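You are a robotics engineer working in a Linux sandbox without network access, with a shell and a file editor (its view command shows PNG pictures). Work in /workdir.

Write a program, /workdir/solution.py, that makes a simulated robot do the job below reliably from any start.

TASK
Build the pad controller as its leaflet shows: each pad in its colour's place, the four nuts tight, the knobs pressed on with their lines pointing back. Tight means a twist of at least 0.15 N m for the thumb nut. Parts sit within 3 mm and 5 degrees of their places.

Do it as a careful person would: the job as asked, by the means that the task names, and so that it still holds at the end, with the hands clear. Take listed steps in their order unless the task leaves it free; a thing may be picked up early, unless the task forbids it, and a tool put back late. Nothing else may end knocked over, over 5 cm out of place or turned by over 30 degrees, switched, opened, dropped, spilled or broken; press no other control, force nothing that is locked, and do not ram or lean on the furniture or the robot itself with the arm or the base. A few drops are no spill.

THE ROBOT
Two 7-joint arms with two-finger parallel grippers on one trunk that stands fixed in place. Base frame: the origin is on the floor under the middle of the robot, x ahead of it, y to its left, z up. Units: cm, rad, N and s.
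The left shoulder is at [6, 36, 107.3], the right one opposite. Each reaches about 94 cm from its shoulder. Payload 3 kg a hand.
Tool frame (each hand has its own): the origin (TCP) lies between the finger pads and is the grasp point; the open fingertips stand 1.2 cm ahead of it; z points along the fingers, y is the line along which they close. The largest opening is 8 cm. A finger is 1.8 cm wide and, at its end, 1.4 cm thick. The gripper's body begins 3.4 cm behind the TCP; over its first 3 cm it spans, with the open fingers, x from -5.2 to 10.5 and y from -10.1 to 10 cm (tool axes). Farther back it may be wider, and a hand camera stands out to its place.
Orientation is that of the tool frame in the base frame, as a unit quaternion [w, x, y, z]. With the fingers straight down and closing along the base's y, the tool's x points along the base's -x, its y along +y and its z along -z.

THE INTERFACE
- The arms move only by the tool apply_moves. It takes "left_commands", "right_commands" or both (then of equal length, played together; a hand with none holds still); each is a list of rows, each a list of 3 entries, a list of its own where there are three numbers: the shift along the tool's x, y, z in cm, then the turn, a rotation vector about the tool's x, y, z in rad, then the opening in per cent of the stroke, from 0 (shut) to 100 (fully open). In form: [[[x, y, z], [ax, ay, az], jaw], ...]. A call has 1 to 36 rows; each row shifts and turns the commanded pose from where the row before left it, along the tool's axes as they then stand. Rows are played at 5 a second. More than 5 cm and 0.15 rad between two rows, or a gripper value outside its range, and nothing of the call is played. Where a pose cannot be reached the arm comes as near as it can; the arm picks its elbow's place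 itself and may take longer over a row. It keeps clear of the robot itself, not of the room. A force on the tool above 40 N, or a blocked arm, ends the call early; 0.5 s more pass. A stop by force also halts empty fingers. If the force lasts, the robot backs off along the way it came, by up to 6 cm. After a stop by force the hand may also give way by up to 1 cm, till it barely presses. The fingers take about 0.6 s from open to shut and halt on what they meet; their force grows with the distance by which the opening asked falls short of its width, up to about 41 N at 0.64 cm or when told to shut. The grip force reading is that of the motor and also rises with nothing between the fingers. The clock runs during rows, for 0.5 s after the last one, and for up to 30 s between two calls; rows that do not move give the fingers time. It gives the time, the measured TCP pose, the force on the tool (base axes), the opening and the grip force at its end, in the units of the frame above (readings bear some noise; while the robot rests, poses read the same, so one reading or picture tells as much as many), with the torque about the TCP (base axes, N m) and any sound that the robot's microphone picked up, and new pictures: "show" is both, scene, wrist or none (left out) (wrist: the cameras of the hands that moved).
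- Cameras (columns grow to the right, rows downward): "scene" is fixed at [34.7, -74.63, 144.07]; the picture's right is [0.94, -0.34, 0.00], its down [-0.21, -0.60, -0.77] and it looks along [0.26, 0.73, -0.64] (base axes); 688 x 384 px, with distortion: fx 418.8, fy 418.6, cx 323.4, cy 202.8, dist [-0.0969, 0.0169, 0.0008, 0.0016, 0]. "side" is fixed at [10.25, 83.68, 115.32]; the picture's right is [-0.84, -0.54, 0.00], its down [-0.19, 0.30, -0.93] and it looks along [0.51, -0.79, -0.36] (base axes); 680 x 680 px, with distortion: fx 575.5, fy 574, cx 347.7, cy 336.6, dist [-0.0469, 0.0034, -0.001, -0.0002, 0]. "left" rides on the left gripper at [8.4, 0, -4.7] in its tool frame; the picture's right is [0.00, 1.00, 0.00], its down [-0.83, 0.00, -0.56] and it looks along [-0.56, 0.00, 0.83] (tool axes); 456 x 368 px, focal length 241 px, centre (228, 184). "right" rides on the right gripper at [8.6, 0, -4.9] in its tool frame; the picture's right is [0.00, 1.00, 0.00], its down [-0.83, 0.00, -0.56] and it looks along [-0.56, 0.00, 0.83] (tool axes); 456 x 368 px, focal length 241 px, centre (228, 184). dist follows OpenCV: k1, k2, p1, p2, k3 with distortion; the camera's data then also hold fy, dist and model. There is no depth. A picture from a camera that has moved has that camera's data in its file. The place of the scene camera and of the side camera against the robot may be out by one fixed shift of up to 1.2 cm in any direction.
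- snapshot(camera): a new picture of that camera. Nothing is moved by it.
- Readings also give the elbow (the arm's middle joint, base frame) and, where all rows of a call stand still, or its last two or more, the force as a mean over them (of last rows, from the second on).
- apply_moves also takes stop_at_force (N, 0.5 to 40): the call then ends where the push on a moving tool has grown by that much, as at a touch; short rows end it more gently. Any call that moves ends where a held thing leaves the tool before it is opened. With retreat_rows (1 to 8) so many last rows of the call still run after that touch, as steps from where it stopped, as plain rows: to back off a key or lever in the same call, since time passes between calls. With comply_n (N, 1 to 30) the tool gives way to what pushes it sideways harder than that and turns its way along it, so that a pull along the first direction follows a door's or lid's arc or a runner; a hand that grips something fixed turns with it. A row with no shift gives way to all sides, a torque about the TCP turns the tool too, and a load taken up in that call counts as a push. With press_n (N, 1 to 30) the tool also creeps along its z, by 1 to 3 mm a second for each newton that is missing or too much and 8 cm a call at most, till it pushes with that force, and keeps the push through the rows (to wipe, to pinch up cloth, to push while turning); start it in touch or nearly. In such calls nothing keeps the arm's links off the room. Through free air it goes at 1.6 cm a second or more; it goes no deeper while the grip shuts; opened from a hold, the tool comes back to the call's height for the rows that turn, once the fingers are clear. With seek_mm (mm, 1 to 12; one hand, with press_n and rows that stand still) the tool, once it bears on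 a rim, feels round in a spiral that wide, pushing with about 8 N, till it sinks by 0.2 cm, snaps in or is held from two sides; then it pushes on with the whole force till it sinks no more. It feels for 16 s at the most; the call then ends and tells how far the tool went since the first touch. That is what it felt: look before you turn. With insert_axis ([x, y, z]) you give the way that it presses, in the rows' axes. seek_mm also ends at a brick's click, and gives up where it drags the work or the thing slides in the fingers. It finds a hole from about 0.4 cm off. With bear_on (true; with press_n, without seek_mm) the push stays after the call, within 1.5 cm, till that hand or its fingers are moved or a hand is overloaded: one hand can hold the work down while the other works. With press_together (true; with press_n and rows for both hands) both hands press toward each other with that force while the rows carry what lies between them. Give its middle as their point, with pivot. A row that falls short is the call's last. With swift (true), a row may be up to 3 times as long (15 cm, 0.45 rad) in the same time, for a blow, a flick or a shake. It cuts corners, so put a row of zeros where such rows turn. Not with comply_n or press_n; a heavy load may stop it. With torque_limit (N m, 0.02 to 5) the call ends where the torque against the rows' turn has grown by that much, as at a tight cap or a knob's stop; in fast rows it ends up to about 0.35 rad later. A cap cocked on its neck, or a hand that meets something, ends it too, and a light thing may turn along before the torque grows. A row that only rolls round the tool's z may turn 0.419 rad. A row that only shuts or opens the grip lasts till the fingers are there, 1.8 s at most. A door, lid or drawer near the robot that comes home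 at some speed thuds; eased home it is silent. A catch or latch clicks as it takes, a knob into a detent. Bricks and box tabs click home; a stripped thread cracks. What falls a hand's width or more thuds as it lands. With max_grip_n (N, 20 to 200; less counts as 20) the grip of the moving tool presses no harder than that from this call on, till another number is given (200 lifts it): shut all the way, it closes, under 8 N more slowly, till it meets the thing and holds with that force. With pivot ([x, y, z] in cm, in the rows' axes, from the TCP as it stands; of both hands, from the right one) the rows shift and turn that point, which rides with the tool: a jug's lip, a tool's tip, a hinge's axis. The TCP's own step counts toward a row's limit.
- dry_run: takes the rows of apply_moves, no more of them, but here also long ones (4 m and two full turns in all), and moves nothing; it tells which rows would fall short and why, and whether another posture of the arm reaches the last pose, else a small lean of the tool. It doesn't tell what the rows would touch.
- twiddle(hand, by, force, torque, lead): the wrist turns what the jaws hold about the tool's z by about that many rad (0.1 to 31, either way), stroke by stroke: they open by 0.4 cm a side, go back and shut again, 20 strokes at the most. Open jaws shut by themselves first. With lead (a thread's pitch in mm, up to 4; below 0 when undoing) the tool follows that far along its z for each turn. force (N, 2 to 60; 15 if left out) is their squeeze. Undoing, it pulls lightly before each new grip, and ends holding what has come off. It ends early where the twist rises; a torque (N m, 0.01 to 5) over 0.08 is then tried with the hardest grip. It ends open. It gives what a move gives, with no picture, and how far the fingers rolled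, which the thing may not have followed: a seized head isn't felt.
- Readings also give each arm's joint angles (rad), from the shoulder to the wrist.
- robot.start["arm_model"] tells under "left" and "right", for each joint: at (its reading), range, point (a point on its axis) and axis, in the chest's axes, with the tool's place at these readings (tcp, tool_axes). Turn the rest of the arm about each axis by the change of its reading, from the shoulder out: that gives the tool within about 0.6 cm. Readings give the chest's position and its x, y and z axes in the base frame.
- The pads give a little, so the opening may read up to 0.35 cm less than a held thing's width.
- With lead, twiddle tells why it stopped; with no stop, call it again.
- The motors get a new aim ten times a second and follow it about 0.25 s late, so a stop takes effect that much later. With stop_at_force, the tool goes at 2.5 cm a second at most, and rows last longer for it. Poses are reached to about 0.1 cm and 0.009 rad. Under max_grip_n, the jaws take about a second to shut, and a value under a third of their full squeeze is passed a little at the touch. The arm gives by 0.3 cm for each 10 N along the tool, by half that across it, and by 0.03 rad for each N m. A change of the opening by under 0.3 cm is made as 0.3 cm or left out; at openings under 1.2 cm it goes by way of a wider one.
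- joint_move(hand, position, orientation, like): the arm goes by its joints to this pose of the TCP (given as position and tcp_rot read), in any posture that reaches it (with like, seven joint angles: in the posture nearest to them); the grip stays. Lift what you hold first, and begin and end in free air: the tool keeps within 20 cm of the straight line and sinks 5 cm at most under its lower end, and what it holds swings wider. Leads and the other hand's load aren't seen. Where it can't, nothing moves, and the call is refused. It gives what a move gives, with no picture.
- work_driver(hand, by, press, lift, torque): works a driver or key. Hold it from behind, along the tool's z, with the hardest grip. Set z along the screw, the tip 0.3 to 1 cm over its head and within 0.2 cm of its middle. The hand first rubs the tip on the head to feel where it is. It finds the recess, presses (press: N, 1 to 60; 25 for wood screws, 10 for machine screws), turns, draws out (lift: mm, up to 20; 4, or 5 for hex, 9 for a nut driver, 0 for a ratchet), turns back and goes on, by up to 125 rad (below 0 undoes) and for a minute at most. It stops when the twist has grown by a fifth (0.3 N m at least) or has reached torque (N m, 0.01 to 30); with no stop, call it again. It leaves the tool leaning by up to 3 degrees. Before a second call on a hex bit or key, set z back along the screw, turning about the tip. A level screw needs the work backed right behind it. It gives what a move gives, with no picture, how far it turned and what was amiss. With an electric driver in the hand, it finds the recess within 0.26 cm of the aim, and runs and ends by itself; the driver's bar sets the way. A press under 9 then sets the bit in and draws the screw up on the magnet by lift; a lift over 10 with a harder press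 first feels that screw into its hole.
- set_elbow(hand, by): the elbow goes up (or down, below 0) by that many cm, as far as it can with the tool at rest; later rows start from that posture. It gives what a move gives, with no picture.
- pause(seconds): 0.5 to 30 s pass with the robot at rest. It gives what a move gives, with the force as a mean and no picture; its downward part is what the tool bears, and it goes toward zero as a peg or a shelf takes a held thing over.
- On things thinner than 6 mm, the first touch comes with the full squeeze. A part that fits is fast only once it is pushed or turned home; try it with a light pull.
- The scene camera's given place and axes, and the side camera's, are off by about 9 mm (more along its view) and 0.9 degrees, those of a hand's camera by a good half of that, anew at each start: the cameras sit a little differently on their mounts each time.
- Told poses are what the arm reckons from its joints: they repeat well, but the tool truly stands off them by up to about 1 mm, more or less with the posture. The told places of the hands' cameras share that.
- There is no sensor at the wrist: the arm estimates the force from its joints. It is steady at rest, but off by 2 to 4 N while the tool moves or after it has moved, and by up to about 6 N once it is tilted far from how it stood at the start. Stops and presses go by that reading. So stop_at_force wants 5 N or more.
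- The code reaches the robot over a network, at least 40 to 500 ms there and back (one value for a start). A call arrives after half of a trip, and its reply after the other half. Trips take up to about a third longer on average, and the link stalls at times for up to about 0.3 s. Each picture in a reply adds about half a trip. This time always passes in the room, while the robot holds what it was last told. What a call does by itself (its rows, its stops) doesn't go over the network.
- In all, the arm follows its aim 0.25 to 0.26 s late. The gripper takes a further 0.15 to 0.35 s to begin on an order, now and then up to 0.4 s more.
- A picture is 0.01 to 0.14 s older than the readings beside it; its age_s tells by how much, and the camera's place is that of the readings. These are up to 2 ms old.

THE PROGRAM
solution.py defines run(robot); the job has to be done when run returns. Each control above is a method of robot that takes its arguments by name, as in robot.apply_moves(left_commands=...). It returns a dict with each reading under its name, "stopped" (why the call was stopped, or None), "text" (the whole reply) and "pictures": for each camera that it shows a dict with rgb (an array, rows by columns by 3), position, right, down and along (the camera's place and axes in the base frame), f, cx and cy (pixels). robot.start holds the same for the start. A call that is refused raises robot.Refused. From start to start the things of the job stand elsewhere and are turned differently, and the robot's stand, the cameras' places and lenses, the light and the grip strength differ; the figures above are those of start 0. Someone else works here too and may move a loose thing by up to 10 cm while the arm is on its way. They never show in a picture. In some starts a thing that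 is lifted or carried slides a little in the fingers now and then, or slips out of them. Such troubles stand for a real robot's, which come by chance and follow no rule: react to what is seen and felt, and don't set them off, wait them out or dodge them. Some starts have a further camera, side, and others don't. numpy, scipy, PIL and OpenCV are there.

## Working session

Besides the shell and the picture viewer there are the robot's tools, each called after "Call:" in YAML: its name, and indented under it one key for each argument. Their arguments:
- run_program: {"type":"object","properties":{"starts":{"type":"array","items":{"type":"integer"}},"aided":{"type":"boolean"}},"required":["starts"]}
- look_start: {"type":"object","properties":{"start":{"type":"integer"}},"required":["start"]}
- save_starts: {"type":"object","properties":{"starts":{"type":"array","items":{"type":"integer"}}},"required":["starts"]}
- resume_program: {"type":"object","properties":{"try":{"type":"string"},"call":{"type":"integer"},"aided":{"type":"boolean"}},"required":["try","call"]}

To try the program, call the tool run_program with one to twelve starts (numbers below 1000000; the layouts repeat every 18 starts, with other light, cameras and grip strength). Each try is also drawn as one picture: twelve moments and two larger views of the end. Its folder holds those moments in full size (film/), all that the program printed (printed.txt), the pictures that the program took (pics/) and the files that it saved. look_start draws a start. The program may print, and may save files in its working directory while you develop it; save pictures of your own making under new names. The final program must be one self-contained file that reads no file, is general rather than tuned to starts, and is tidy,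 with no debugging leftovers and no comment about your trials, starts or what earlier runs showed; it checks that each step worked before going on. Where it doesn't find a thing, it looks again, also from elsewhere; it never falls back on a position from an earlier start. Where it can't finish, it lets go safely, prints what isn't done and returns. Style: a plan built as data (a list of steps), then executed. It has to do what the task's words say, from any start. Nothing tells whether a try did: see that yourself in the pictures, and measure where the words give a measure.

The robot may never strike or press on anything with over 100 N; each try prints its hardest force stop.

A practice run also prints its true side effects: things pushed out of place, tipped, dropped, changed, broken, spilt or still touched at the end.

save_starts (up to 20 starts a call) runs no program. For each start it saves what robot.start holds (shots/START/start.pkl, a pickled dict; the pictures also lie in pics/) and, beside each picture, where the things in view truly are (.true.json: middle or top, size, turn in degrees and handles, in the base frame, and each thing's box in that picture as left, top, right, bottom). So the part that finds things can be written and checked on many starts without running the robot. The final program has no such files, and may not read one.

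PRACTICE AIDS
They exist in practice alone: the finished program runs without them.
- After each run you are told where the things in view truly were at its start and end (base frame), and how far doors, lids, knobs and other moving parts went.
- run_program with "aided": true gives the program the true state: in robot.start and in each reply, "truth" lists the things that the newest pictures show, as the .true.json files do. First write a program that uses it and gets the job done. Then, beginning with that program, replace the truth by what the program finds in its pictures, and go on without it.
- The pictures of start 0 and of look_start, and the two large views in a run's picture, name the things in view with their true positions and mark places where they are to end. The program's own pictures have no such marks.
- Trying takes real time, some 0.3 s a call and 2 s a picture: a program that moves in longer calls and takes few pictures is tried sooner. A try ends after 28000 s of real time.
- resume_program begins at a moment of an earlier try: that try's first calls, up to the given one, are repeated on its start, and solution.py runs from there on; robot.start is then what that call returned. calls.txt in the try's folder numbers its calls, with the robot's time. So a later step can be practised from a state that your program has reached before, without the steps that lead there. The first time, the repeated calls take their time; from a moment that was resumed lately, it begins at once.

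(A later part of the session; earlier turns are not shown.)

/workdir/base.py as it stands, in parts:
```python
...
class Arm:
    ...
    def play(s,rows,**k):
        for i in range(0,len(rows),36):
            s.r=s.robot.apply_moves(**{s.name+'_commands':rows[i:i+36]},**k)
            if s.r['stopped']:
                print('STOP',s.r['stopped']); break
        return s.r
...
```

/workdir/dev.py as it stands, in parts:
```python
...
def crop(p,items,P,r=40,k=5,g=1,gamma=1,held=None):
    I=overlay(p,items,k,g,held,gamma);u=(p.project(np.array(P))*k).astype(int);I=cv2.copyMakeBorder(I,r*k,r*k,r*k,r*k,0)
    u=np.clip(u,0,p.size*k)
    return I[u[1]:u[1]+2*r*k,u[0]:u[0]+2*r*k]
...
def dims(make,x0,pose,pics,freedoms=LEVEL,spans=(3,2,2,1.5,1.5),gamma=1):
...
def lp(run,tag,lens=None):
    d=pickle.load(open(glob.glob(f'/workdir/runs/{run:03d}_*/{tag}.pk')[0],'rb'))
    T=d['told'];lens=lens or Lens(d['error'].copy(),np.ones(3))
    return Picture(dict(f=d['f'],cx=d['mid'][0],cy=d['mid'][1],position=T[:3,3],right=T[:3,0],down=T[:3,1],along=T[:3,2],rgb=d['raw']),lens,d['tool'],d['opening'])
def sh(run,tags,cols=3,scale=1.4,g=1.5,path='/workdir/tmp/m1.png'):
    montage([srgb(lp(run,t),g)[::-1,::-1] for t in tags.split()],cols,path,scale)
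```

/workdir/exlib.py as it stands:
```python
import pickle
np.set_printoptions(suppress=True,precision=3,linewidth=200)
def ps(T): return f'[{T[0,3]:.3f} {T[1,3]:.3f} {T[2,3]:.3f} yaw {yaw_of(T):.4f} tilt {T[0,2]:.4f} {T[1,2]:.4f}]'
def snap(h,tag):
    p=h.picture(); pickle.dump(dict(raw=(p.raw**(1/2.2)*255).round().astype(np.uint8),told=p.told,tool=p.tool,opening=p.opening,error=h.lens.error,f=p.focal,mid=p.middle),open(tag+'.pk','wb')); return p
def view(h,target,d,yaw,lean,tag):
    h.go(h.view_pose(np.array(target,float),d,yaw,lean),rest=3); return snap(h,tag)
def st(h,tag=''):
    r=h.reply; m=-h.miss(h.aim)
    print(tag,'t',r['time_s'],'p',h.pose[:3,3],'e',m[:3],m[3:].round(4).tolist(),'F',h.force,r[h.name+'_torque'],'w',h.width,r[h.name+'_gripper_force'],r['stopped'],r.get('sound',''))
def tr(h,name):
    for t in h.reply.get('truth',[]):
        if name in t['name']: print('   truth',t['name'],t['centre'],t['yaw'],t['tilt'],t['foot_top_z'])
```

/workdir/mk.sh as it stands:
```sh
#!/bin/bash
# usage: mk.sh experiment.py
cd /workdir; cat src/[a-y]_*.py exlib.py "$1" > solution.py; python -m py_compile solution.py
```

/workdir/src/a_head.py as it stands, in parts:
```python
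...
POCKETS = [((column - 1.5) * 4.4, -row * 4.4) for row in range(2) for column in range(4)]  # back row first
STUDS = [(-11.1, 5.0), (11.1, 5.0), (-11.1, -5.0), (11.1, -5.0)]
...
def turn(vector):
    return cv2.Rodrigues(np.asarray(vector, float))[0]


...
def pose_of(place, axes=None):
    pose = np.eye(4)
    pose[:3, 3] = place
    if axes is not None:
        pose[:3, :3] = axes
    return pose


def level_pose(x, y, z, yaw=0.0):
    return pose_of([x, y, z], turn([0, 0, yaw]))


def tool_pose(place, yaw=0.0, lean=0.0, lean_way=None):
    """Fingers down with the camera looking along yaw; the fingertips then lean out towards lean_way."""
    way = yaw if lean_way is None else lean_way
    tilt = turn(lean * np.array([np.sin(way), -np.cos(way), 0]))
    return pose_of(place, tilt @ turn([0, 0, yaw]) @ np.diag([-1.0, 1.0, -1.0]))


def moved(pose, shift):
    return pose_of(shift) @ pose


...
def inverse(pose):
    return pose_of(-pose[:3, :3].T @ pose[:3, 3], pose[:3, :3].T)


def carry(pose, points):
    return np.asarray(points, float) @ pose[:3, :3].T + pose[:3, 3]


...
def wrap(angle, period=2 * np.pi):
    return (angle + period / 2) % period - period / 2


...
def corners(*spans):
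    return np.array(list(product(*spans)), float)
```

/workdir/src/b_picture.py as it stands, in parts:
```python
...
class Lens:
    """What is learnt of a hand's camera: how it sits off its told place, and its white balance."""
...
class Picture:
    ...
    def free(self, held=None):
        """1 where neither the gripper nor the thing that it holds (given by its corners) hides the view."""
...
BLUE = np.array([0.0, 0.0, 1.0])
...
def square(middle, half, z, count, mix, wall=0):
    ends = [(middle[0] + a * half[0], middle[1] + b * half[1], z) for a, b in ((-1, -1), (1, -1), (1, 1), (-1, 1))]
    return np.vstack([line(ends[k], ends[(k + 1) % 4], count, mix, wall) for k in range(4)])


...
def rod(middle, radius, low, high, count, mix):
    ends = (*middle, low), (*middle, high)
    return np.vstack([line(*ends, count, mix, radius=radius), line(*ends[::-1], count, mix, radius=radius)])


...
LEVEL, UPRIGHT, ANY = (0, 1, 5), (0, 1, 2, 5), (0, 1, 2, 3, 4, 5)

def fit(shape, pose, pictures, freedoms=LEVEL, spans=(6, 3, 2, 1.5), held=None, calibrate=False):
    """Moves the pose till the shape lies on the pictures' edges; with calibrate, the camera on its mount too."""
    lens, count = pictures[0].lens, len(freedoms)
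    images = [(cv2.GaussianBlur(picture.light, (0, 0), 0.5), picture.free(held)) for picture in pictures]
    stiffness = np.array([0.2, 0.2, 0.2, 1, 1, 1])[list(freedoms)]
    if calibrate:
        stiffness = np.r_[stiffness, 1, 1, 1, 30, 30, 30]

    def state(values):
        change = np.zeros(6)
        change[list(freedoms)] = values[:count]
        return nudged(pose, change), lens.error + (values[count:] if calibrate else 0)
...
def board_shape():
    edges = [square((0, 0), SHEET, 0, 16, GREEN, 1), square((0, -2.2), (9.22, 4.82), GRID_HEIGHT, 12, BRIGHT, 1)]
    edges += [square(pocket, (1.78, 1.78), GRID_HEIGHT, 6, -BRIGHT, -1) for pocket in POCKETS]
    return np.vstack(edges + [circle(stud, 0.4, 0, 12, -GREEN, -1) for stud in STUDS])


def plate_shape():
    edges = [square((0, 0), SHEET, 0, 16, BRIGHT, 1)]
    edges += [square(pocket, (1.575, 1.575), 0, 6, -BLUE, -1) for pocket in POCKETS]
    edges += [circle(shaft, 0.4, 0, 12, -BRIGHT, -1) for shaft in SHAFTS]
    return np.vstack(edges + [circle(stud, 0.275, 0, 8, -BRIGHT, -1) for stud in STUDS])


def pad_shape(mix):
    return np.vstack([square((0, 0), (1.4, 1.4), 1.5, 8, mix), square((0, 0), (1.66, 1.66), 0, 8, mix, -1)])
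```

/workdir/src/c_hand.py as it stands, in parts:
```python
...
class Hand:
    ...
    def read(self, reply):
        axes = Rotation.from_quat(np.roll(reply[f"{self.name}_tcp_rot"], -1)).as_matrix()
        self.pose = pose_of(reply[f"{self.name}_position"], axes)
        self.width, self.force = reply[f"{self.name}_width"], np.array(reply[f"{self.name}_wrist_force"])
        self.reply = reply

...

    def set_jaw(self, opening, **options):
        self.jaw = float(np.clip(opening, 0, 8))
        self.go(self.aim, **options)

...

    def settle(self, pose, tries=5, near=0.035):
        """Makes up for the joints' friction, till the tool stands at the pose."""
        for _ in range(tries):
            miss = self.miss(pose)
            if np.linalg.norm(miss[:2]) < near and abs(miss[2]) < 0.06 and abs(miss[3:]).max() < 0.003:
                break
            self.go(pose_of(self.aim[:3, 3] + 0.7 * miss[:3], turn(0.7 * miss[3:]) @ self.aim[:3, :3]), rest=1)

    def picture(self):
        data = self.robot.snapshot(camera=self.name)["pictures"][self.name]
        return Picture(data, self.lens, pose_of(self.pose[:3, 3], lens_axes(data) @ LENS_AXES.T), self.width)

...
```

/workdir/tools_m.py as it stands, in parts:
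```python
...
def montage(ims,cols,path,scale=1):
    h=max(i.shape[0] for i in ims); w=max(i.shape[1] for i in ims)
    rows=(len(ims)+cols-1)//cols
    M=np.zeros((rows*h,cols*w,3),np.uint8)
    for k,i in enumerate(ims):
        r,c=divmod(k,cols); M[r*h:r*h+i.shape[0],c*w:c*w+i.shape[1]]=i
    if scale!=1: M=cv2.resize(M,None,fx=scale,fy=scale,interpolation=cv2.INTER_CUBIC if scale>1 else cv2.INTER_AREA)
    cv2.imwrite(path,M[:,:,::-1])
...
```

```bash
cd /workdir; head -58 runs/009_start0/printed.txt; python - <<'EOF'
from dev import *
sh(9,'p0a p0b p0c p0d p1a p1b p1c p1d p5b p5c p5d all',4,1.05)
EOF
```

```text
yellow [61.401 3.878 74.000 yaw 0.1928 tilt 0.0000 0.0000] (np.float64(0.975), 39)
down t 67.9 p [61.46  3.85 75.93] e [ 0.059 -0.028 -0.   ] [0.0016, 0.0042, -0.0066] F [-1.2 -0.7  0. ] [0.0, -0.13, -0.01] w 4.57 0.0 None 
shut t 69.9 p [61.47  3.85 75.95] e [ 0.069 -0.028  0.02 ] [0.0018, 0.0022, -0.0066] F [-1.3 -0.6  0.1] [0.01, -0.13, -0.01] w 2.83 18.8 None 
lift t 71.9 p [61.42  3.85 79.93] e [ 0.019 -0.028 -0.   ] [0.0018, 0.0022, -0.0066] F [-1.7 -0.9 -0.6] [0.05, -0.1, -0.06] w 2.83 18.6 None 
[0.059 0.036 1.950 yaw -0.0066 tilt 0.0018 0.0022] [-0.015 0.036 1.972 yaw -0.0162 tilt -0.0152 -0.0130] (np.float64(0.7142857142857143), 15)
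near t 80.8 p [73.49 14.6  79.46] e [ 0.126 -0.021 -0.026] [-0.004, 0.0034, -0.005] F [ 0.1 -1.7  0.1] [0.07, -0.02, -0.15] w 2.83 19.0 None 
h 0.5 t 82.3 p [73.39 14.66 78.19] e [0.026 0.039 0.015] [-0.004, 0.0034, -0.005] F [-2.3  0.2  0.7] [0.05, -0.29, -0.1] w 2.83 18.9 None 
h 0.2 t 83.6 p [73.43 14.64 77.93] e [0.066 0.019 0.055] [-0.004, 0.0034, -0.005] F [-0.7  0.7  1.9] [-0.06, -0.2, -0.07] w 2.83 19.0 None 
h 0.0 t 84.8 p [73.49 14.62 77.82] e [ 0.126 -0.001  0.145] [-0.004, 0.0034, -0.003] F [-0.9  0.3  2.8] [-0.07, -0.23, -0.04] w 2.83 18.9 None 
h -0.1 t 86.0 p [73.47 14.65 77.74] e [0.106 0.029 0.215] [-0.004, 0.0014, -0.003] F [0.8 0.8 4.3] [-0.06, -0.18, -0.03] w 2.83 19.5 None 
open t 88.0 p [73.43 14.64 77.49] e [ 0.066  0.019 -0.035] [-0.002, 0.0014, -0.003] F [-1.2 -0.4  0.7] [-0.04, -0.05, -0.18] w 3.33 0.1 None 
   truth yellow drum pad [73.4, 14.7, 76.5] -90.0 0 [75.8, 77.3]
   truth yellow drum pad [55.3, 1.3, 74.7] 98.0 0 [74.0, 75.5]
[-0.094 0.065 0.000 yaw -0.0028 tilt 0.0000 0.0000] (np.float64(0.90625), 29)
purple [57.586 12.128 74.000 yaw 0.5696 tilt 0.0000 0.0000] (np.float64(0.825), 33)
down t 95.7 p [57.63 12.17 75.94] e [0.044 0.042 0.01 ] [0.0002, 0.0063, 0.0019] F [-1.4  0.3 -0.4] [-0.12, -0.12, 0.0] w 4.63 0.0 None 
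shut t 97.7 p [57.63 12.17 75.96] e [0.044 0.042 0.03 ] [0.0002, 0.0063, 0.0019] F [-1.4  0.4 -0.1] [-0.14, -0.13, 0.0] w 2.83 17.1 None 
lift t 99.7 p [57.69 12.14 79.95] e [0.104 0.012 0.02 ] [0.0002, 0.0063, 0.0024] F [-1.7 -1.7 -0.1] [0.1, -0.07, -0.09] w 2.83 17.4 None 
[0.049 -0.019 1.960 yaw 0.0019 tilt 0.0052 0.0036] [-0.286 0.038 2.170 yaw -0.0390 tilt 0.0395 -0.0067] (np.float64(0.875), 21)
near t 111.1 p [73.43 10.52 79.49] e [ 0.023 -0.001 -0.087] [-0.0, -0.0, 0.0021] F [-2.8 -0.1 -0.8] [-0.05, -0.24, -0.03] w 2.83 17.4 None 
h 0.5 t 112.7 p [73.48 10.5  78.06] e [ 0.073 -0.021 -0.115] [-0.0, -0.0, 0.0021] F [-1.1  0.  -0.3] [-0.03, -0.03, -0.09] w 2.83 17.7 None 
h 0.2 t 114.0 p [73.51 10.5  78.03] e [ 0.103 -0.021  0.155] [0.0028, 0.0, 0.005] F [-1.2 -0.3  3.3] [0.04, 0.05, -0.09] w 2.83 17.4 None 
h 0.0 t 115.2 p [73.51 10.49 78.03] e [ 0.103 -0.031  0.355] [0.0028, 0.0, 0.0021] F [-1.1 -0.1  7. ] [0.12, 0.12, -0.1] w 2.83 17.5 None 
h -0.1 t 116.5 p [73.52 10.48 78.02] e [ 0.113 -0.041  0.495] [0.0042, -0.0014, 0.005] F [-2.6  0.7 10.5] [0.18, 0.18, -0.09] w 2.83 17.3 None 
open t 118.8 p [73.52 10.48 78.02] e [ 0.113 -0.041  0.495] [0.0042, -0.0014, 0.005] F [-1.   0.2  0.4] [-0.07, -0.02, -0.11] w 3.22 0.0 None 
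   truth purple drum pad [73.5, 10.6, 76.7] -90.0 6 [75.8, 77.6]
   truth purple drum pad [48.4, -8.2, 74.7] -61.0 0 [74.0, 75.5]
[0.063 -0.012 0.000 yaw -0.0343 tilt 0.0000 0.0000] (np.float64(0.6875), 22)
purple [48.324 -8.092 74.000 yaw 0.4923 tilt 0.0000 0.0000] (np.float64(0.8), 32)
down t 128.5 p [48.26 -8.08 75.9 ] e [-0.064  0.012 -0.03 ] [0.0015, 0.0024, -0.0053] F [-0.6 -0.2  0. ] [-0.13, -0.05, -0.08] w 4.63 0.0 None 
shut t 130.5 p [48.27 -8.08 75.92] e [-0.054  0.012 -0.01 ] [0.0015, 0.0024, -0.0053] F [-0.8 -0.2  1.8] [-0.12, 0.0, -0.07] w 2.84 17.5 None 
lift t 132.6 p [48.35 -8.06 79.81] e [ 0.026  0.032 -0.12 ] [0.0015, 0.0024, -0.0053] F [-0.3 -0.8 -1. ] [0.03, 0.05, -0.18] w 2.84 16.9 None 
[-0.044 -0.041 1.920 yaw -0.0053 tilt 0.0015 0.0024] [-0.624 0.116 2.315 yaw 0.0039 tilt 0.0566 -0.0043] (np.float64(0.9545454545454546), 21)
near t 142.3 p [72.85  5.75 79.47] e [ 0.036 -0.027 -0.163] [0.0026, -0.0006, -0.0006] F [ 0.2  0.5 -0.1] [-0.1, 0.1, -0.12] w 2.84 17.4 None 
h 0.5 t 143.9 p [72.85  5.76 78.  ] e [ 0.036 -0.017 -0.175] [0.0026, -0.0006, -0.0006] F [-0.6 -0.2 -0.7] [-0.14, 0.04, 0.06] w 2.84 17.1 None 
h 0.2 t 145.2 p [72.88  5.75 77.98] e [ 0.066 -0.027  0.105] [0.0026, 0.0014, -0.0006] F [-2.3  1.   4.2] [-0.21, 0.13, 0.0] w 2.84 17.1 None 
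h 0.0 t 146.4 p [72.97  5.73 77.98] e [ 0.156 -0.047  0.305] [0.0026, 0.0014, -0.0006] F [-2.8  2.2  8.1] [-0.23, 0.2, -0.04] w 2.84 17.4 None 
h -0.1 t 147.6 p [73.    5.72 77.98] e [ 0.186 -0.057  0.455] [0.0026, -0.0006, 0.0014] F [-1.9  1.6  9.6] [-0.23, 0.21, 0.01] w 2.84 17.6 None 
open t 150.1 p [73.02  5.72 77.98] e [ 0.206 -0.057  0.455] [0.0026, -0.0006, -0.0006] F [-0.6 -0.4  0. ] [-0.1, 0.01, 0.01] w 3.24 0.0 None 
   truth purple drum pad [73.5, 10.7, 76.7] -90.0 6 [75.8, 77.6]
   truth purple drum pad [73.1, 5.8, 76.7] -90.0 6 [75.8, 77.6]
[-0.134 -0.014 0.000 yaw -0.0117 tilt 0.0000 0.0000] (np.float64(0.78125), 25)
blue [50.415 7.814 74.000 yaw -0.4467 tilt 0.0000 0.0000] (np.float64(1.0), 40)
down t 157.9 p [50.44  7.81 75.79] e [ 0.025 -0.004 -0.14 ] [0.0048, 0.003, -0.0011] F [-0.9 -0.4  0.3] [0.0, -0.07, -0.07] w 4.64 0.1 None 
shut t 160.0 p [50.44  7.81 75.81] e [ 0.025 -0.004 -0.12 ] [0.0048, 0.003, -0.0011] F [-1.  -0.3  0.2] [0.0, -0.06, -0.08] w 2.84 17.4 None 
lift t 162.1 p [50.49  7.84 79.79] e [ 0.075  0.026 -0.14 ] [0.0048, 0.003, -0.0011] F [-0.8  0.6 -0.4] [-0.11, -0.06, -0.18] w 2.84 17.9 None 
[0.016 -0.013 1.810 yaw -0.0011 tilt 0.0048 0.0030] [-0.810 -0.013 2.296 yaw 0.0015 tilt 0.0937 0.0003] (np.float64(1.0), 22)
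near t 172.0 p [73.43  2.18 79.53] e [ 0.034  0.025 -0.187] [0.0027, 0.005, -0.0045] F [-2.4 -0.5 -1.8] [-0.15, -0.15, -0.16] w 2.84 17.5 None 
h 0.5 t 173.8 p [73.47  2.2  77.93] e [ 0.074  0.045 -0.245] [0.0027, 0.005, -0.0045] F [-0.9 -0.8  0.4] [0.03, -0.03, -0.14] w 2.84 17.9 None 
h 0.2 t 175.1 p [73.49  2.19 77.88] e [0.094 0.035 0.005] [0.0027, 0.005, -0.0045] F [-1.5 -0.4  3.7] [0.01, 0.11, -0.19] w 2.86 17.6 None 
h 0.0 t 176.3 p [73.52  2.17 77.88] e [0.124 0.015 0.205] [0.0041, 0.0064, -0.0031] F [-2.8  0.   7.2] [0.06, 0.14, -0.16] w 2.86 18.2 None 
h -0.1 t 177.5 p [73.53  2.16 77.85] e [0.134 0.005 0.325] [0.0027, 0.005, -0.0045] F [-0.9 -0.2  8.9] [0.06, 0.18, -0.18] w 2.86 18.1 None 
open t 180.0 p [73.52  2.16 77.84] e [0.124 0.005 0.315] [0.0027, 0.0078, -0.0045] F [-0.5 -0.2 -0.1] [-0.07, 0.05, -0.17] w 3.37 0.1 None 
   truth blue drum pad [73.6, 2.2, 76.7] 0.0 7 [75.8, 77.6]
   truth blue drum pad [57.4, 19.2, 74.7] 117.0 0 [74.0, 75.5]
[-0.128 0.057 0.000 yaw -0.0094 tilt 0.0000 0.0000] (np.float64(0.5625), 18)
red [50.951 20.043 74.000 yaw -0.4267 tilt 0.0000 0.0000] (np.float64(0.95), 38)
down t 188.4 p [51.02 20.13 75.96] e [ 0.069  0.087 -0.17 ] [0.0008, 0.0039, -0.0046] F [-1.8  0.5  0.3] [0.02, 0.02, -0.08] w 4.55 0.1 None 
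```

View /workdir/tmp/m1.png

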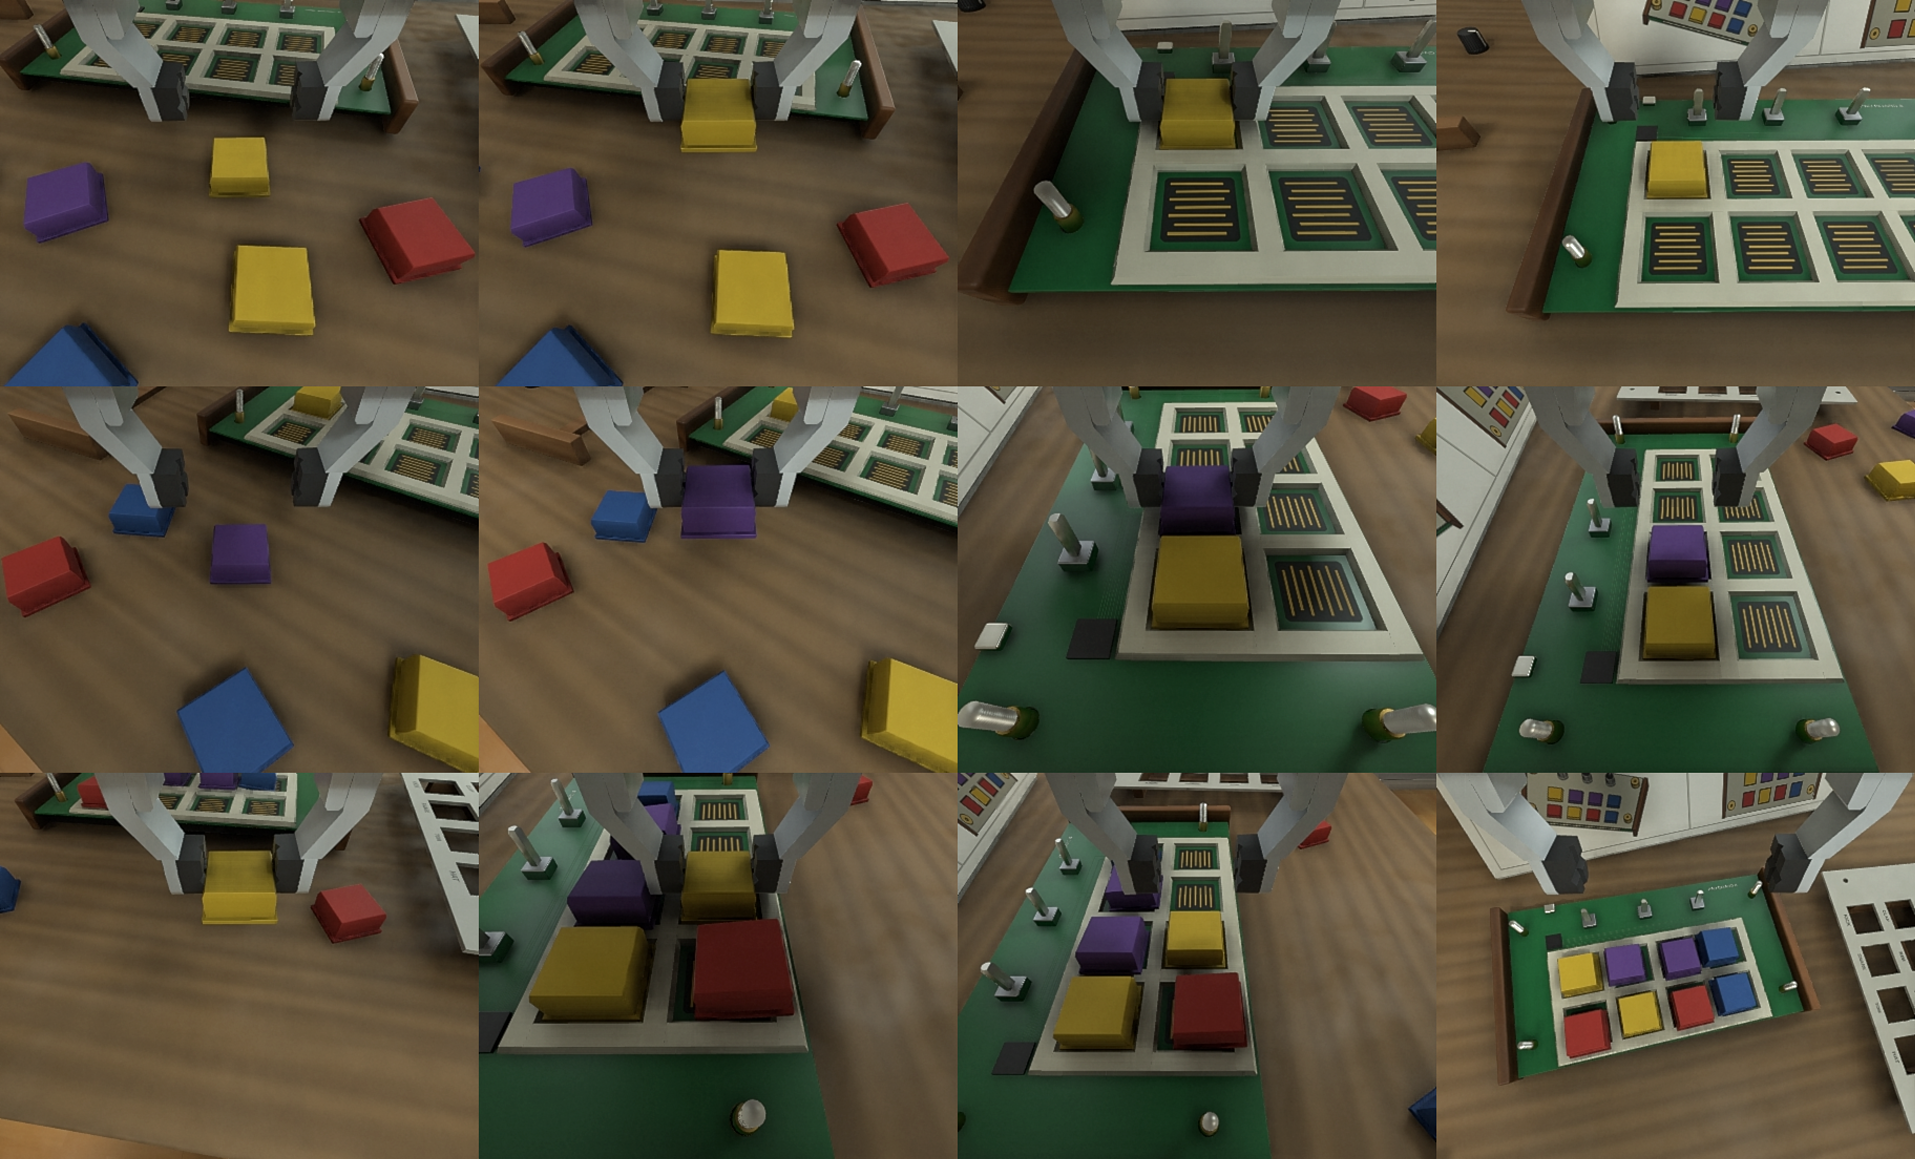

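```bash
cd /workdir; cat > m7.py <<'EOF'
from dev import *
MIX=dict(red=(1,-1.75,0),yellow=(0,1,-2.3),blue=(-.25,0,1),purple=(0,-.44,1))
pads=[('yellow',61.4,3.8,-79),('purple',57.6,12.1,33),('purple',48.4,-8.2,-61),('blue',50.4,7.8,64),('red',51,20,-24),('yellow',55.3,1.3,98),('red',58.7,-4.8,-67),('blue',57.4,19.2,117)]
ims=[]
for i in (0,1,3,4):
    c,x,y,a=pads[i];p=lp(9,f'p{i}a');P=level_pose(x,y,74,wrap(np.radians(a),np.pi/2));s=pad_shape(np.array(MIX[c]))
    P=fit(s,P,[p],LEVEL,(8,5,3,2)).pose
    ims.append(crop(p,[(s,P)],carry(P,[0,0,.7]),48,5,2)[::-1,::-1])
for i in (0,1,3,4):
    c=pads[i][0];p=lp(9,f'p{i}b');s=pad_shape(np.array(MIX[c]));P=p.tool@inverse(tool_pose([0,0,1.93 if i<4 else 2.0],0))
    ims.append(crop(p,[(s,P)],carry(P,[0,0,.7]),48,5,2)[::-1,::-1])
p=lp(9,'p0a');q=lp(9,'p1a')
for pp,j in ((p,5),(p,6),(p,1),(q,4)):
    c,x,y,a=pads[j];P=level_pose(x,y,74,wrap(np.radians(a),np.pi/2));s=pad_shape(np.array(MIX[c]))
    P=fit(s,P,[pp],LEVEL,(8,5,3,2)).pose
    ims.append(crop(pp,[(s,P)],carry(P,[0,0,.7]),60,4,2)[::-1,::-1])
montage(ims,4,'tmp/m1.png')
EOF
python m7.py
```

```text
(no output)
```

View /workdir/tmp/m1.png

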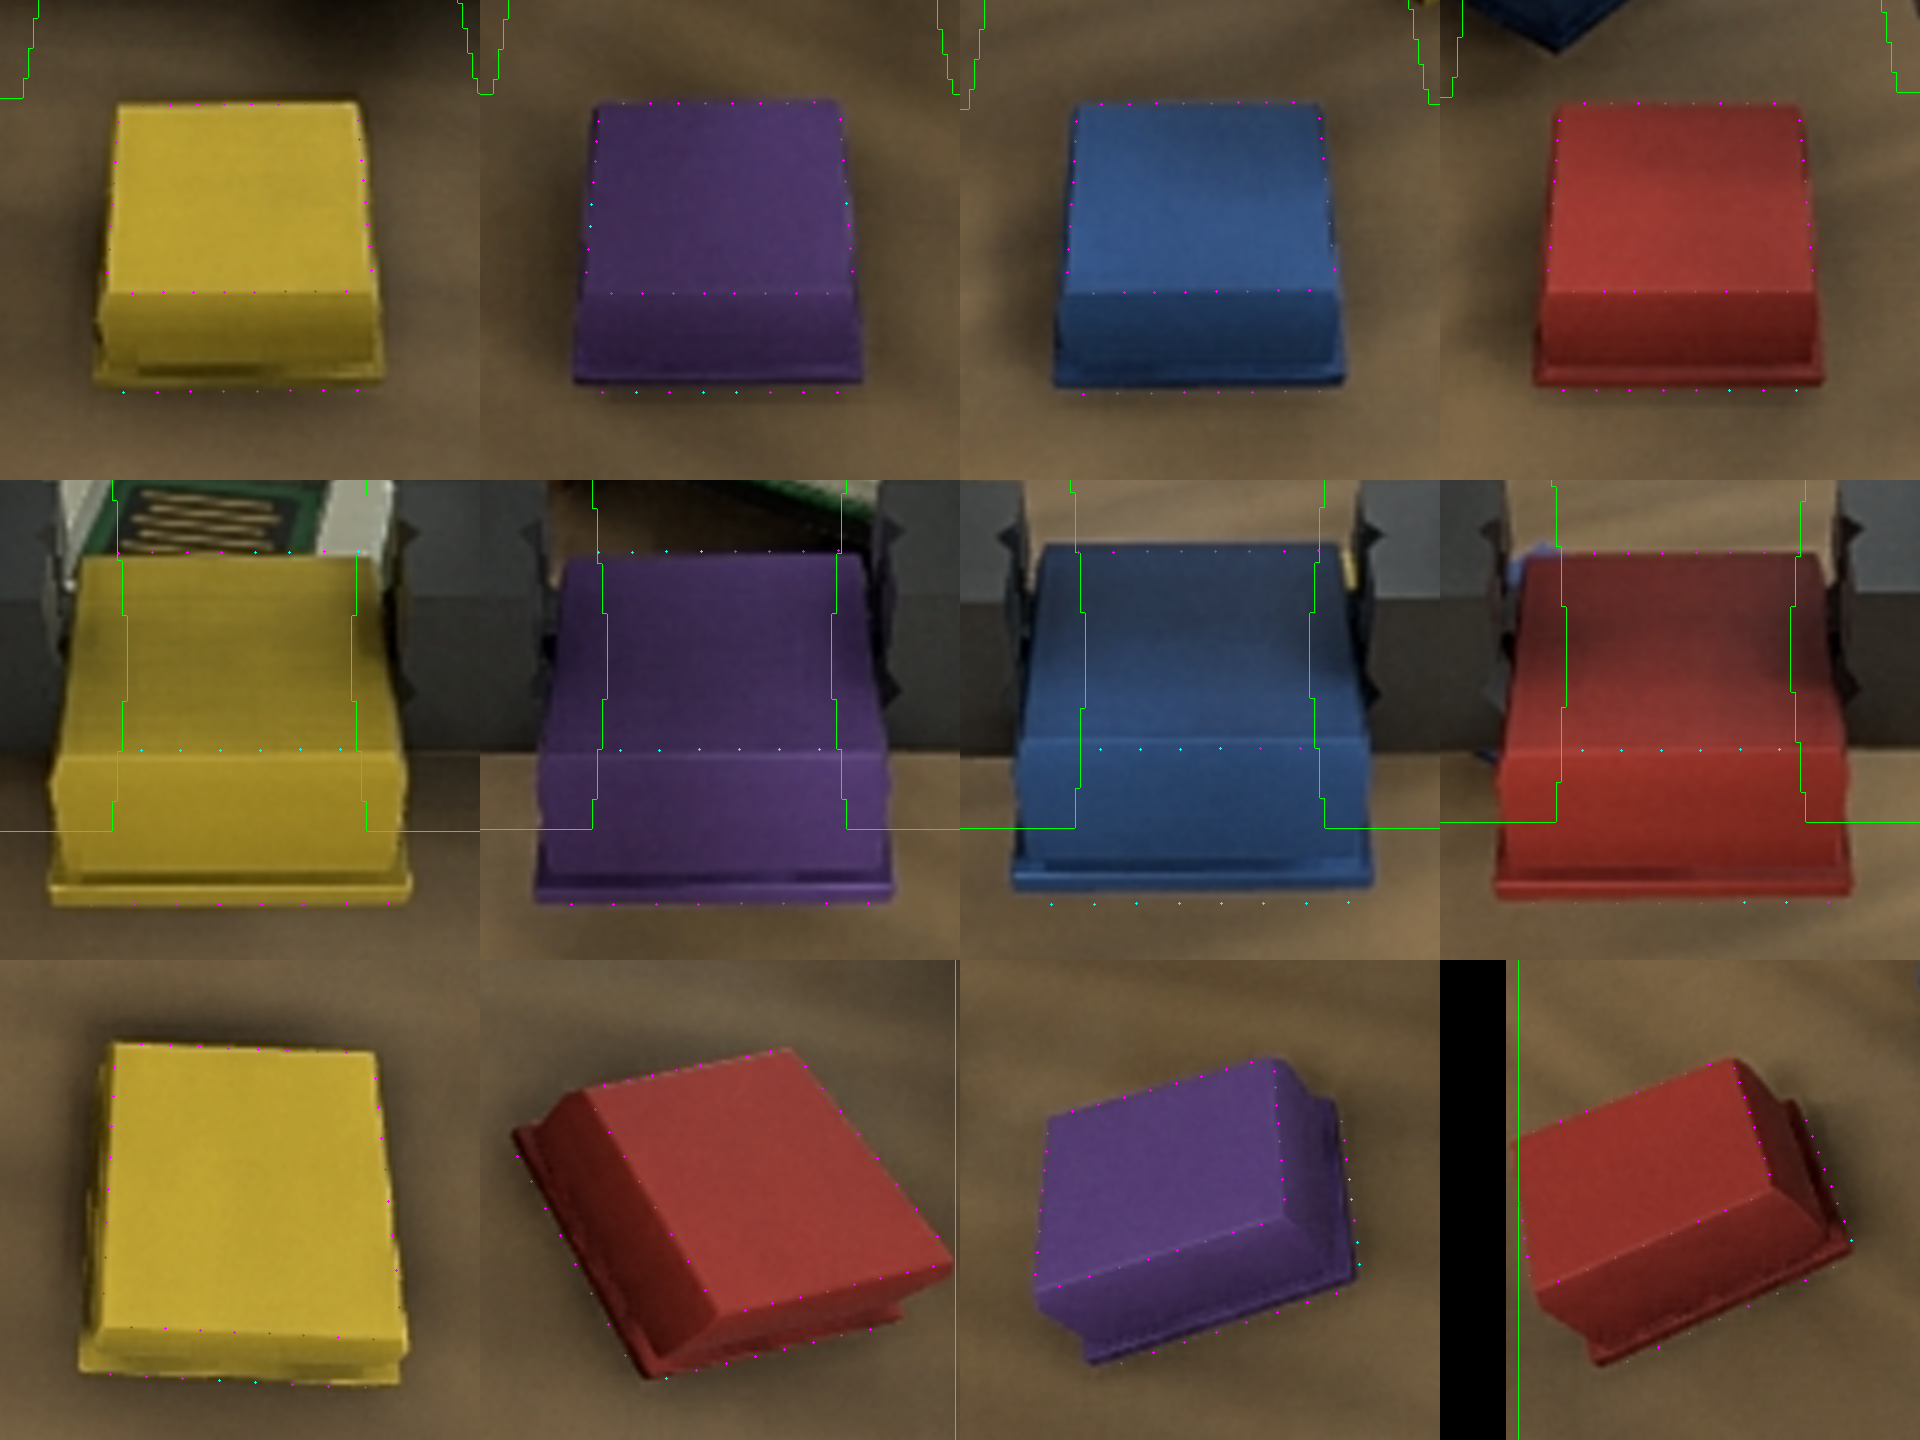

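```bash
cd /workdir; cat > m7.py <<'EOF'
from dev import *
MIX=dict(red=(1,-1.75,0),yellow=(0,1,-2.3),blue=(-.25,0,1),purple=(0,-.44,1))
pads=[('yellow',61.4,3.8,-79),('purple',57.6,12.1,33),('purple',48.4,-8.2,-61),('blue',50.4,7.8,64),('red',51,20,-24),('yellow',55.3,1.3,98),('red',58.7,-4.8,-67),('blue',57.4,19.2,117)]
L=Lens(np.array([ 0.02,0.078,-1.471,-0.003,0.004,0.004]),np.ones(3))
for j,(c,x,y,a) in enumerate(pads):
    P=level_pose(x,y,74,wrap(np.radians(a),np.pi/2));m=np.array(MIX[c])
    pics=[lp(9,f'p{i}a',L) for i in range(j+1)]+[lp(7,t,L) for t in ('s20','s21','s30','s31')]
    dims(lambda t,h,f: np.vstack([square((0,0),(t,t),h,8,m),square((0,0),(f,f),0,8,m,-1)]),dict(t=1.4,h=1.5,f=1.62),P,pics)
EOF
python m7.py
```

```text
162 0.2 {'t': 1.404, 'h': 1.499, 'f': 1.616}
    [61.394 3.869 74.000 yaw 0.1917 tilt 0.0000 0.0000]
164 0.205 {'t': 1.395, 'h': 1.487, 'f': 1.473}
    [57.617 12.121 74.000 yaw 0.5720 tilt 0.0000 0.0000]
46 0.068 {'t': 1.404, 'h': 1.511, 'f': 1.506}
    [48.311 -8.099 74.000 yaw 0.4982 tilt 0.0000 0.0000]
120 0.299 {'t': 1.419, 'h': 1.516, 'f': 1.665}
    [50.417 7.827 74.000 yaw -0.4430 tilt 0.0000 0.0000]
118 0.151 {'t': 1.409, 'h': 1.511, 'f': 1.62}
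    [50.944 20.055 74.000 yaw -0.4266 tilt 0.0000 0.0000]
213 0.25 {'t': 1.403, 'h': 1.476, 'f': 1.614}
    [55.252 1.396 74.000 yaw 0.1447 tilt 0.0000 0.0000]
265 0.213 {'t': 1.401, 'h': 1.486, 'f': 1.656}
    [58.654 -4.772 74.000 yaw 0.3974 tilt 0.0000 0.0000]
231 0.286 {'t': 1.395, 'h': 1.52, 'f': 1.508}
    [57.325 19.244 74.000 yaw 0.4592 tilt 0.0000 0.0000]
```

```bash
cd /workdir; python - <<'EOF'
s=open('src/c_hand.py').read()
old=s[s.index("    def go("):s.index("    def set_jaw")]
new='''    def play(self, *poses, step=4.5, rest=0, **options):
        """Moves the aim through the poses in straight lines; False where the move was stopped or fell short."""
        rows = self.rows(list(poses) + [poses[-1]] * rest, step)
        for first in range(0, len(rows), 36):
            self.read(self.robot.apply_moves(**{f"{self.name}_commands": rows[first:first + 36]}, **options))
            if self.reply["stopped"]:
                break
        miss = self.miss(poses[-1])
        arrived = not self.reply["stopped"] and np.linalg.norm(miss[:3]) < 1.3 and np.linalg.norm(miss[3:]) < 0.06
        self.aim = poses[-1] if arrived else self.pose
        return arrived

    def go(self, *poses, step=4.5, rest=1, **options):
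        """A move through free air. What the tool misses at its end is made up for in the next move."""
        arrived = self.play(*poses, step=step, rest=rest, **options)
        miss = 0.6 * self.miss(self.aim)
        self.aim = pose_of(self.aim[:3, 3] - miss[:3], turn(-miss[3:]) @ self.aim[:3, :3])
        return arrived

'''
s=s.replace(old,new)
s=s.replace("        self.go(self.aim, **options)","        self.play(self.aim, **options)")
old=s[s.index("    def settle("):s.index("    def picture")]
new='''    def settle(self, pose, tries=5, near=0.035):
        """Makes up for the joints' friction, till the tool stands at the pose."""
        for _ in range(tries):
            miss = self.miss(pose)
            if np.linalg.norm(miss[:2]) < near and abs(miss[2]) < 0.06 and abs(miss[3:]).max() < 0.0035:
                break
            self.go(pose)

'''
s=s.replace(old,new)
open('src/c_hand.py','w').write(s)
s=open('src/b_picture.py').read()
s=s.replace("square((0, 0), (1.66, 1.66), 0, 8, mix, -1)","square((0, 0), (1.62, 1.62), 0, 8, mix, -1)")
s=s.replace("held=None, calibrate=False):","held=None, calibrate=False, tone=1.0):").replace("(cv2.GaussianBlur(picture.light, (0, 0), 0.5), picture.free(held))","(cv2.GaussianBlur(picture.light, (0, 0), 0.5) ** tone, picture.free(held))")
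open('src/b_picture.py','w').write(s)
EOF
cat > ex4.py <<'EOF'
MIX=dict(red=(1,-1.75,0),yellow=(0,1,-2.3),blue=(-.25,0,1),purple=(0,-.44,1))
def run(robot):
    L=Hand(robot,'left');R=Hand(robot,'right')
    L.lens.error=np.array([ 0.02,0.078,-1.471,-0.003,0.004,0.004])
    B=level_pose(73.48,8.0,75.745,-1.5724)
    pads=[('yellow',61.4,3.8,-79),('purple',57.6,12.1,33),('purple',48.4,-8.2,-61),('blue',50.4,7.8,64),('red',51,20,-24),('yellow',55.3,1.3,98),('red',58.7,-4.8,-67),('blue',57.4,19.2,117)]
    for i,(c,x,y,a) in enumerate(pads):
        P=level_pose(x,y,74,wrap(np.radians(a),np.pi/2));shape=pad_shape(np.array(MIX[c]))
        depth=.7
        grip=tool_pose([0,0,1.5-depth+1.23],0)
        L.jaw=4.6
        L.go(moved(P@grip,[0,0,8]),moved(P@grip,[0,0,3.5]),rest=3);p=snap(L,f'p{i}a')
        f=fit(shape[:32],P,[p],LEVEL,(8,5,3,2));print(c,ps(f.pose),f[1:]);P=f.pose
        L.go(P@grip,step=1.5,rest=1);st(L,'down')
        L.set_jaw(0,max_grip_n=20);st(L,'shut')
        held=inverse(grip);held[[0,2],3]=(inverse(L.pose)@P)[[0,2],3]
        T=B@level_pose(*POCKETS[i],0,np.pi/2+(0 if i%2==0 else -np.pi/2))
        at=lambda h: moved(T@inverse(held),[0,0,h])
        L.go(moved(L.aim,[0,0,7]),at(5),at(1.8),rest=2);L.settle(at(1.8));st(L,'near');p=snap(L,f'p{i}b')
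        f=fit(board_shape(),B,[p],LEVEL,(5,3,2),held=carry(p.tool@held,corners((-1.7,1.7),(-1.7,1.7),(0,1.5))));print(ps(f.pose),f[1:])
        L.go(at(.5),step=.5);L.settle(at(.5),3);st(L,'.5')
        for h in (0.1,-.15):
            L.play(moved(L.aim,[0,0,at(h)[2,3]-L.aim[2,3]]),step=.5,rest=1);st(L,f'h {h:.1f}')
        snap(L,f'p{i}c')
        L.set_jaw(L.width+.45);st(L,'open')
        L.go(moved(L.aim,[0,0,4]),step=1,rest=2);p=snap(L,f'p{i}d');tr(L,c)
        f=fit(shape[:32],T,[p],LEVEL,(5,3,2));print(ps(inverse(T)@f.pose),f[1:])
    L.jaw=8;p=view(L,B[:3,3],24,0,-.4,'all');f=fit(board_shape(),B,[p],LEVEL,(5,3,2));print(ps(f.pose),f[1:])
    L.go(tool_pose([45,40,100],0))
    c=np.array([67,-17.6,76.2])
    pics=[view(R,c,d,y,l,f'f{i}') for i,(d,y,l) in enumerate([(32,0,-.45),(27,1.2,-.45),(27,-1.2,-.45),(24,0,-.1)])]
    f=fit(plate_shape(),level_pose(*c,3.07),pics,UPRIGHT,(10,8,6,4,3,2,1.5),calibrate=True);print(ps(f.pose),f.share,R.lens.error)
    pics=[view(R,B[:3,3],d,y,l,f'r{i}') for i,(d,y,l) in enumerate([(26,0,-.2),(26,.7,-.2),(24,-.4,-.1),(22,.2,0)])]
    f=fit(board_shape(),B,pics,UPRIGHT,(5,3,2));print(ps(f.pose),f[1:])
    f=fit(np.vstack([rod(s,.28,1.1,2.1,6,BLUE) for s in STUDS]),f.pose,pics,LEVEL,(3,2,1.5),tone=.2);print(ps(f.pose),f[1:])
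    R.go(tool_pose([62,-18,95],0))
EOF
./mk.sh ex4.py
```

```text
(no output)
```

Call:
resume_program:
  try: "runs/008_start0"
  call: 44
  aided: true

```text
start 0: the program ran to its end; ended at 330 s after 174 calls; force stops 0; side effects: none; picture: runs/010_start0/film.png
truly, at the start (base frame, cm): pad circuit board middle [68.9, 32.8, 77.3], turned 7.0 degrees; face plate middle [67.0, -17.6, 76.1], turned 176.0 degrees; yellow drum pad middle [61.4, 3.8, 74.7], turned -79.0 degrees; purple drum pad middle [57.6, 12.1, 74.7], turned 33.0 degrees; purple drum pad middle [48.4, -8.2, 74.7], turned -61.0 degrees; blue drum pad middle [50.4, 7.8, 74.7], turned 64.0 degrees; red drum pad middle [51.0, 20.0, 74.7], turned -24.0 degrees; yellow drum pad middle [55.3, 1.3, 74.7], turned 98.0 degrees; red drum pad middle [58.7, -4.8, 74.7], turned -67.0 degrees; blue drum pad middle [57.4, 19.2, 74.7], turned 117.0 degrees; thumb nut middle [59.3, -33.3, 74.7], turned -135.0 degrees; thumb nut middle [65.3, -38.4, 74.7], turned 54.0 degrees; thumb nut middle [53.2, -37.6, 74.7], turned 56.0 degrees; thumb nut middle [71.3, -30.8, 74.7], turned 43.0 degrees; black knob middle [55.3, 44.5, 74.9], turned -83.0 degrees; black knob middle [68.8, 46.0, 74.9], turned -67.0 degrees
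truly, at the end (base frame, cm): pad circuit board middle [73.7, 8.2, 76.9], turned -90.0 degrees; face plate middle [67.0, -17.6, 76.1], turned 176.0 degrees; yellow drum pad middle [73.7, 14.7, 76.5], turned -90.0 degrees; purple drum pad middle [73.8, 10.4, 76.5], turned -90.0 degrees; purple drum pad middle [73.7, 5.9, 76.5], turned -90.0 degrees; blue drum pad middle [73.7, 1.4, 76.7], turned 0.0 degrees; red drum pad middle [69.3, 14.7, 76.5], turned 0.0 degrees; yellow drum pad middle [69.3, 10.3, 76.5], turned 0.0 degrees; red drum pad middle [58.0, 3.6, 74.7], turned -69.0 degrees; blue drum pad middle [69.3, 1.6, 76.5], turned 0.0 degrees; thumb nut middle [59.3, -33.3, 74.7], turned -135.0 degrees; thumb nut middle [65.3, -38.4, 74.7], turned 54.0 degrees; thumb nut middle [53.2, -37.6, 74.7], turned 56.0 degrees; thumb nut middle [71.3, -30.8, 74.7], turned 43.0 degrees; black knob middle [55.3, 44.5, 74.9], turned -83.0 degrees; black knob middle [68.8, 46.0, 74.9], turned -67.0 degrees
), 114)
.5 t 255.9 p [69.03  5.81 78.38] e [0.002 0.001 0.01 ] [0.0024, -0.0008, 0.0006] F [-2.7 -0.2 -0.6] [-0.14, -0.19, -0.29] w 0.0 4.1 None 
h 0.1 t 257.1 p [69.04  5.81 77.93] e [ 0.012  0.001 -0.025] [0.0024, -0.0008, -0.0014] F [-1.4 -0.2 -0.5] [-0.2, -0.05, -0.28] w 0.0 4.4 None 
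h -0.1 t 258.3 p [69.04  5.8  77.71] e [ 0.012 -0.009  0.005] [0.0024, -0.0008, -0.0014] F [-1.7 -0.1 -0.1] [-0.15, 0.01, -0.24] w 0.0 4.1 None 
open t 260.0 p [69.04  5.81 77.72] e [0.012 0.001 0.015] [0.0024, -0.0008, -0.0014] F [-1.6 -0.1 -0.1] [-0.16, 0.02, -0.23] w 0.4 0.1 None 
   truth red drum pad [69.3, 14.8, 76.5] 0.0 0 [75.8, 77.3]
   truth red drum pad [58.0, 3.6, 74.7] -69.0 0 [74.0, 75.5]
[0.188 -0.052 0.000 yaw -0.0061 tilt 0.0000 0.0000] (np.float64(0.53125), 17)
blue [57.349 19.252 74.000 yaw 0.4529 tilt 0.0000 0.0000] (np.float64(0.9375), 30)
down t 267.6 p [57.38 19.29 75.99] e [ 0.012  0.015 -0.016] [-0.0, -0.0, -0.0013] F [-2.9 -1.5 -1.4] [0.06, -0.28, -0.06] w 4.63 0.0 None 
shut t 269.6 p [57.37 19.29 75.98] e [ 0.002  0.015 -0.026] [-0.0004, 0.0019, 0.0007] F [-2.9 -1.6 -1.3] [0.07, -0.26, -0.07] w 2.83 17.3 None 
near t 280.7 p [69.08  1.39 79.57] e [0.004 0.006 0.018] [-0.0, -0.0, 0.0029] F [-0.8  0.8 -0.7] [-0.18, -0.05, -0.08] w 2.83 17.3 None 
[73.691 8.114 75.745 yaw -1.5768 tilt 0.0000 0.0000] (np.float64(0.9113924050632911), 72)
.5 t 284.1 p [69.06  1.36 78.2 ] e [-0.004 -0.006 -0.01 ] [-0.0, -0.0, -0.0005] F [-2.1 -1.2  0.8] [-0.03, -0.13, -0.18] w 2.83 17.8 None 
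h 0.1 t 285.4 p [69.09  1.36 77.94] e [ 0.026 -0.006  0.115] [-0.0, -0.0, -0.0005] F [-1.9 -0.5  2.3] [-0.08, -0.14, -0.22] w 2.83 17.3 None 
h -0.1 t 286.6 p [69.12  1.38 77.89] e [0.056 0.014 0.315] [-0.0028, 0.0, -0.0033] F [-2.6  0.6  5.9] [-0.09, -0.06, -0.27] w 2.83 17.7 None 
open t 289.0 p [69.08  1.37 77.89] e [0.016 0.004 0.315] [-0.0, -0.0, -0.0033] F [-3.  -0.9  1.1] [-0.09, -0.12, -0.26] w 3.31 0.1 None 
   truth blue drum pad [73.7, 1.4, 76.7] 0.0 5 [75.8, 77.6]
   truth blue drum pad [69.3, 1.6, 76.5] 0.0 0 [75.8, 77.3]
[-0.083 0.178 0.000 yaw -0.0016 tilt 0.0000 0.0000] (np.float64(0.84375), 27)
[73.663 8.143 75.745 yaw -1.5758 tilt 0.0000 0.0000] (np.float64(0.9766355140186916), 209)
[66.821 -17.498 76.283 yaw 3.0800 tilt 0.0000 0.0000] 1.0 [-0.056  0.143 -0.622  0.006  0.009 -0.004]
[73.516 8.320 75.768 yaw -1.5646 tilt 0.0000 0.0000] (np.float64(0.9832904884318766), 765)
[73.496 8.291 75.768 yaw -1.5655 tilt 0.0000 0.0000] (np.float64(0.8691099476439791), 166)
```

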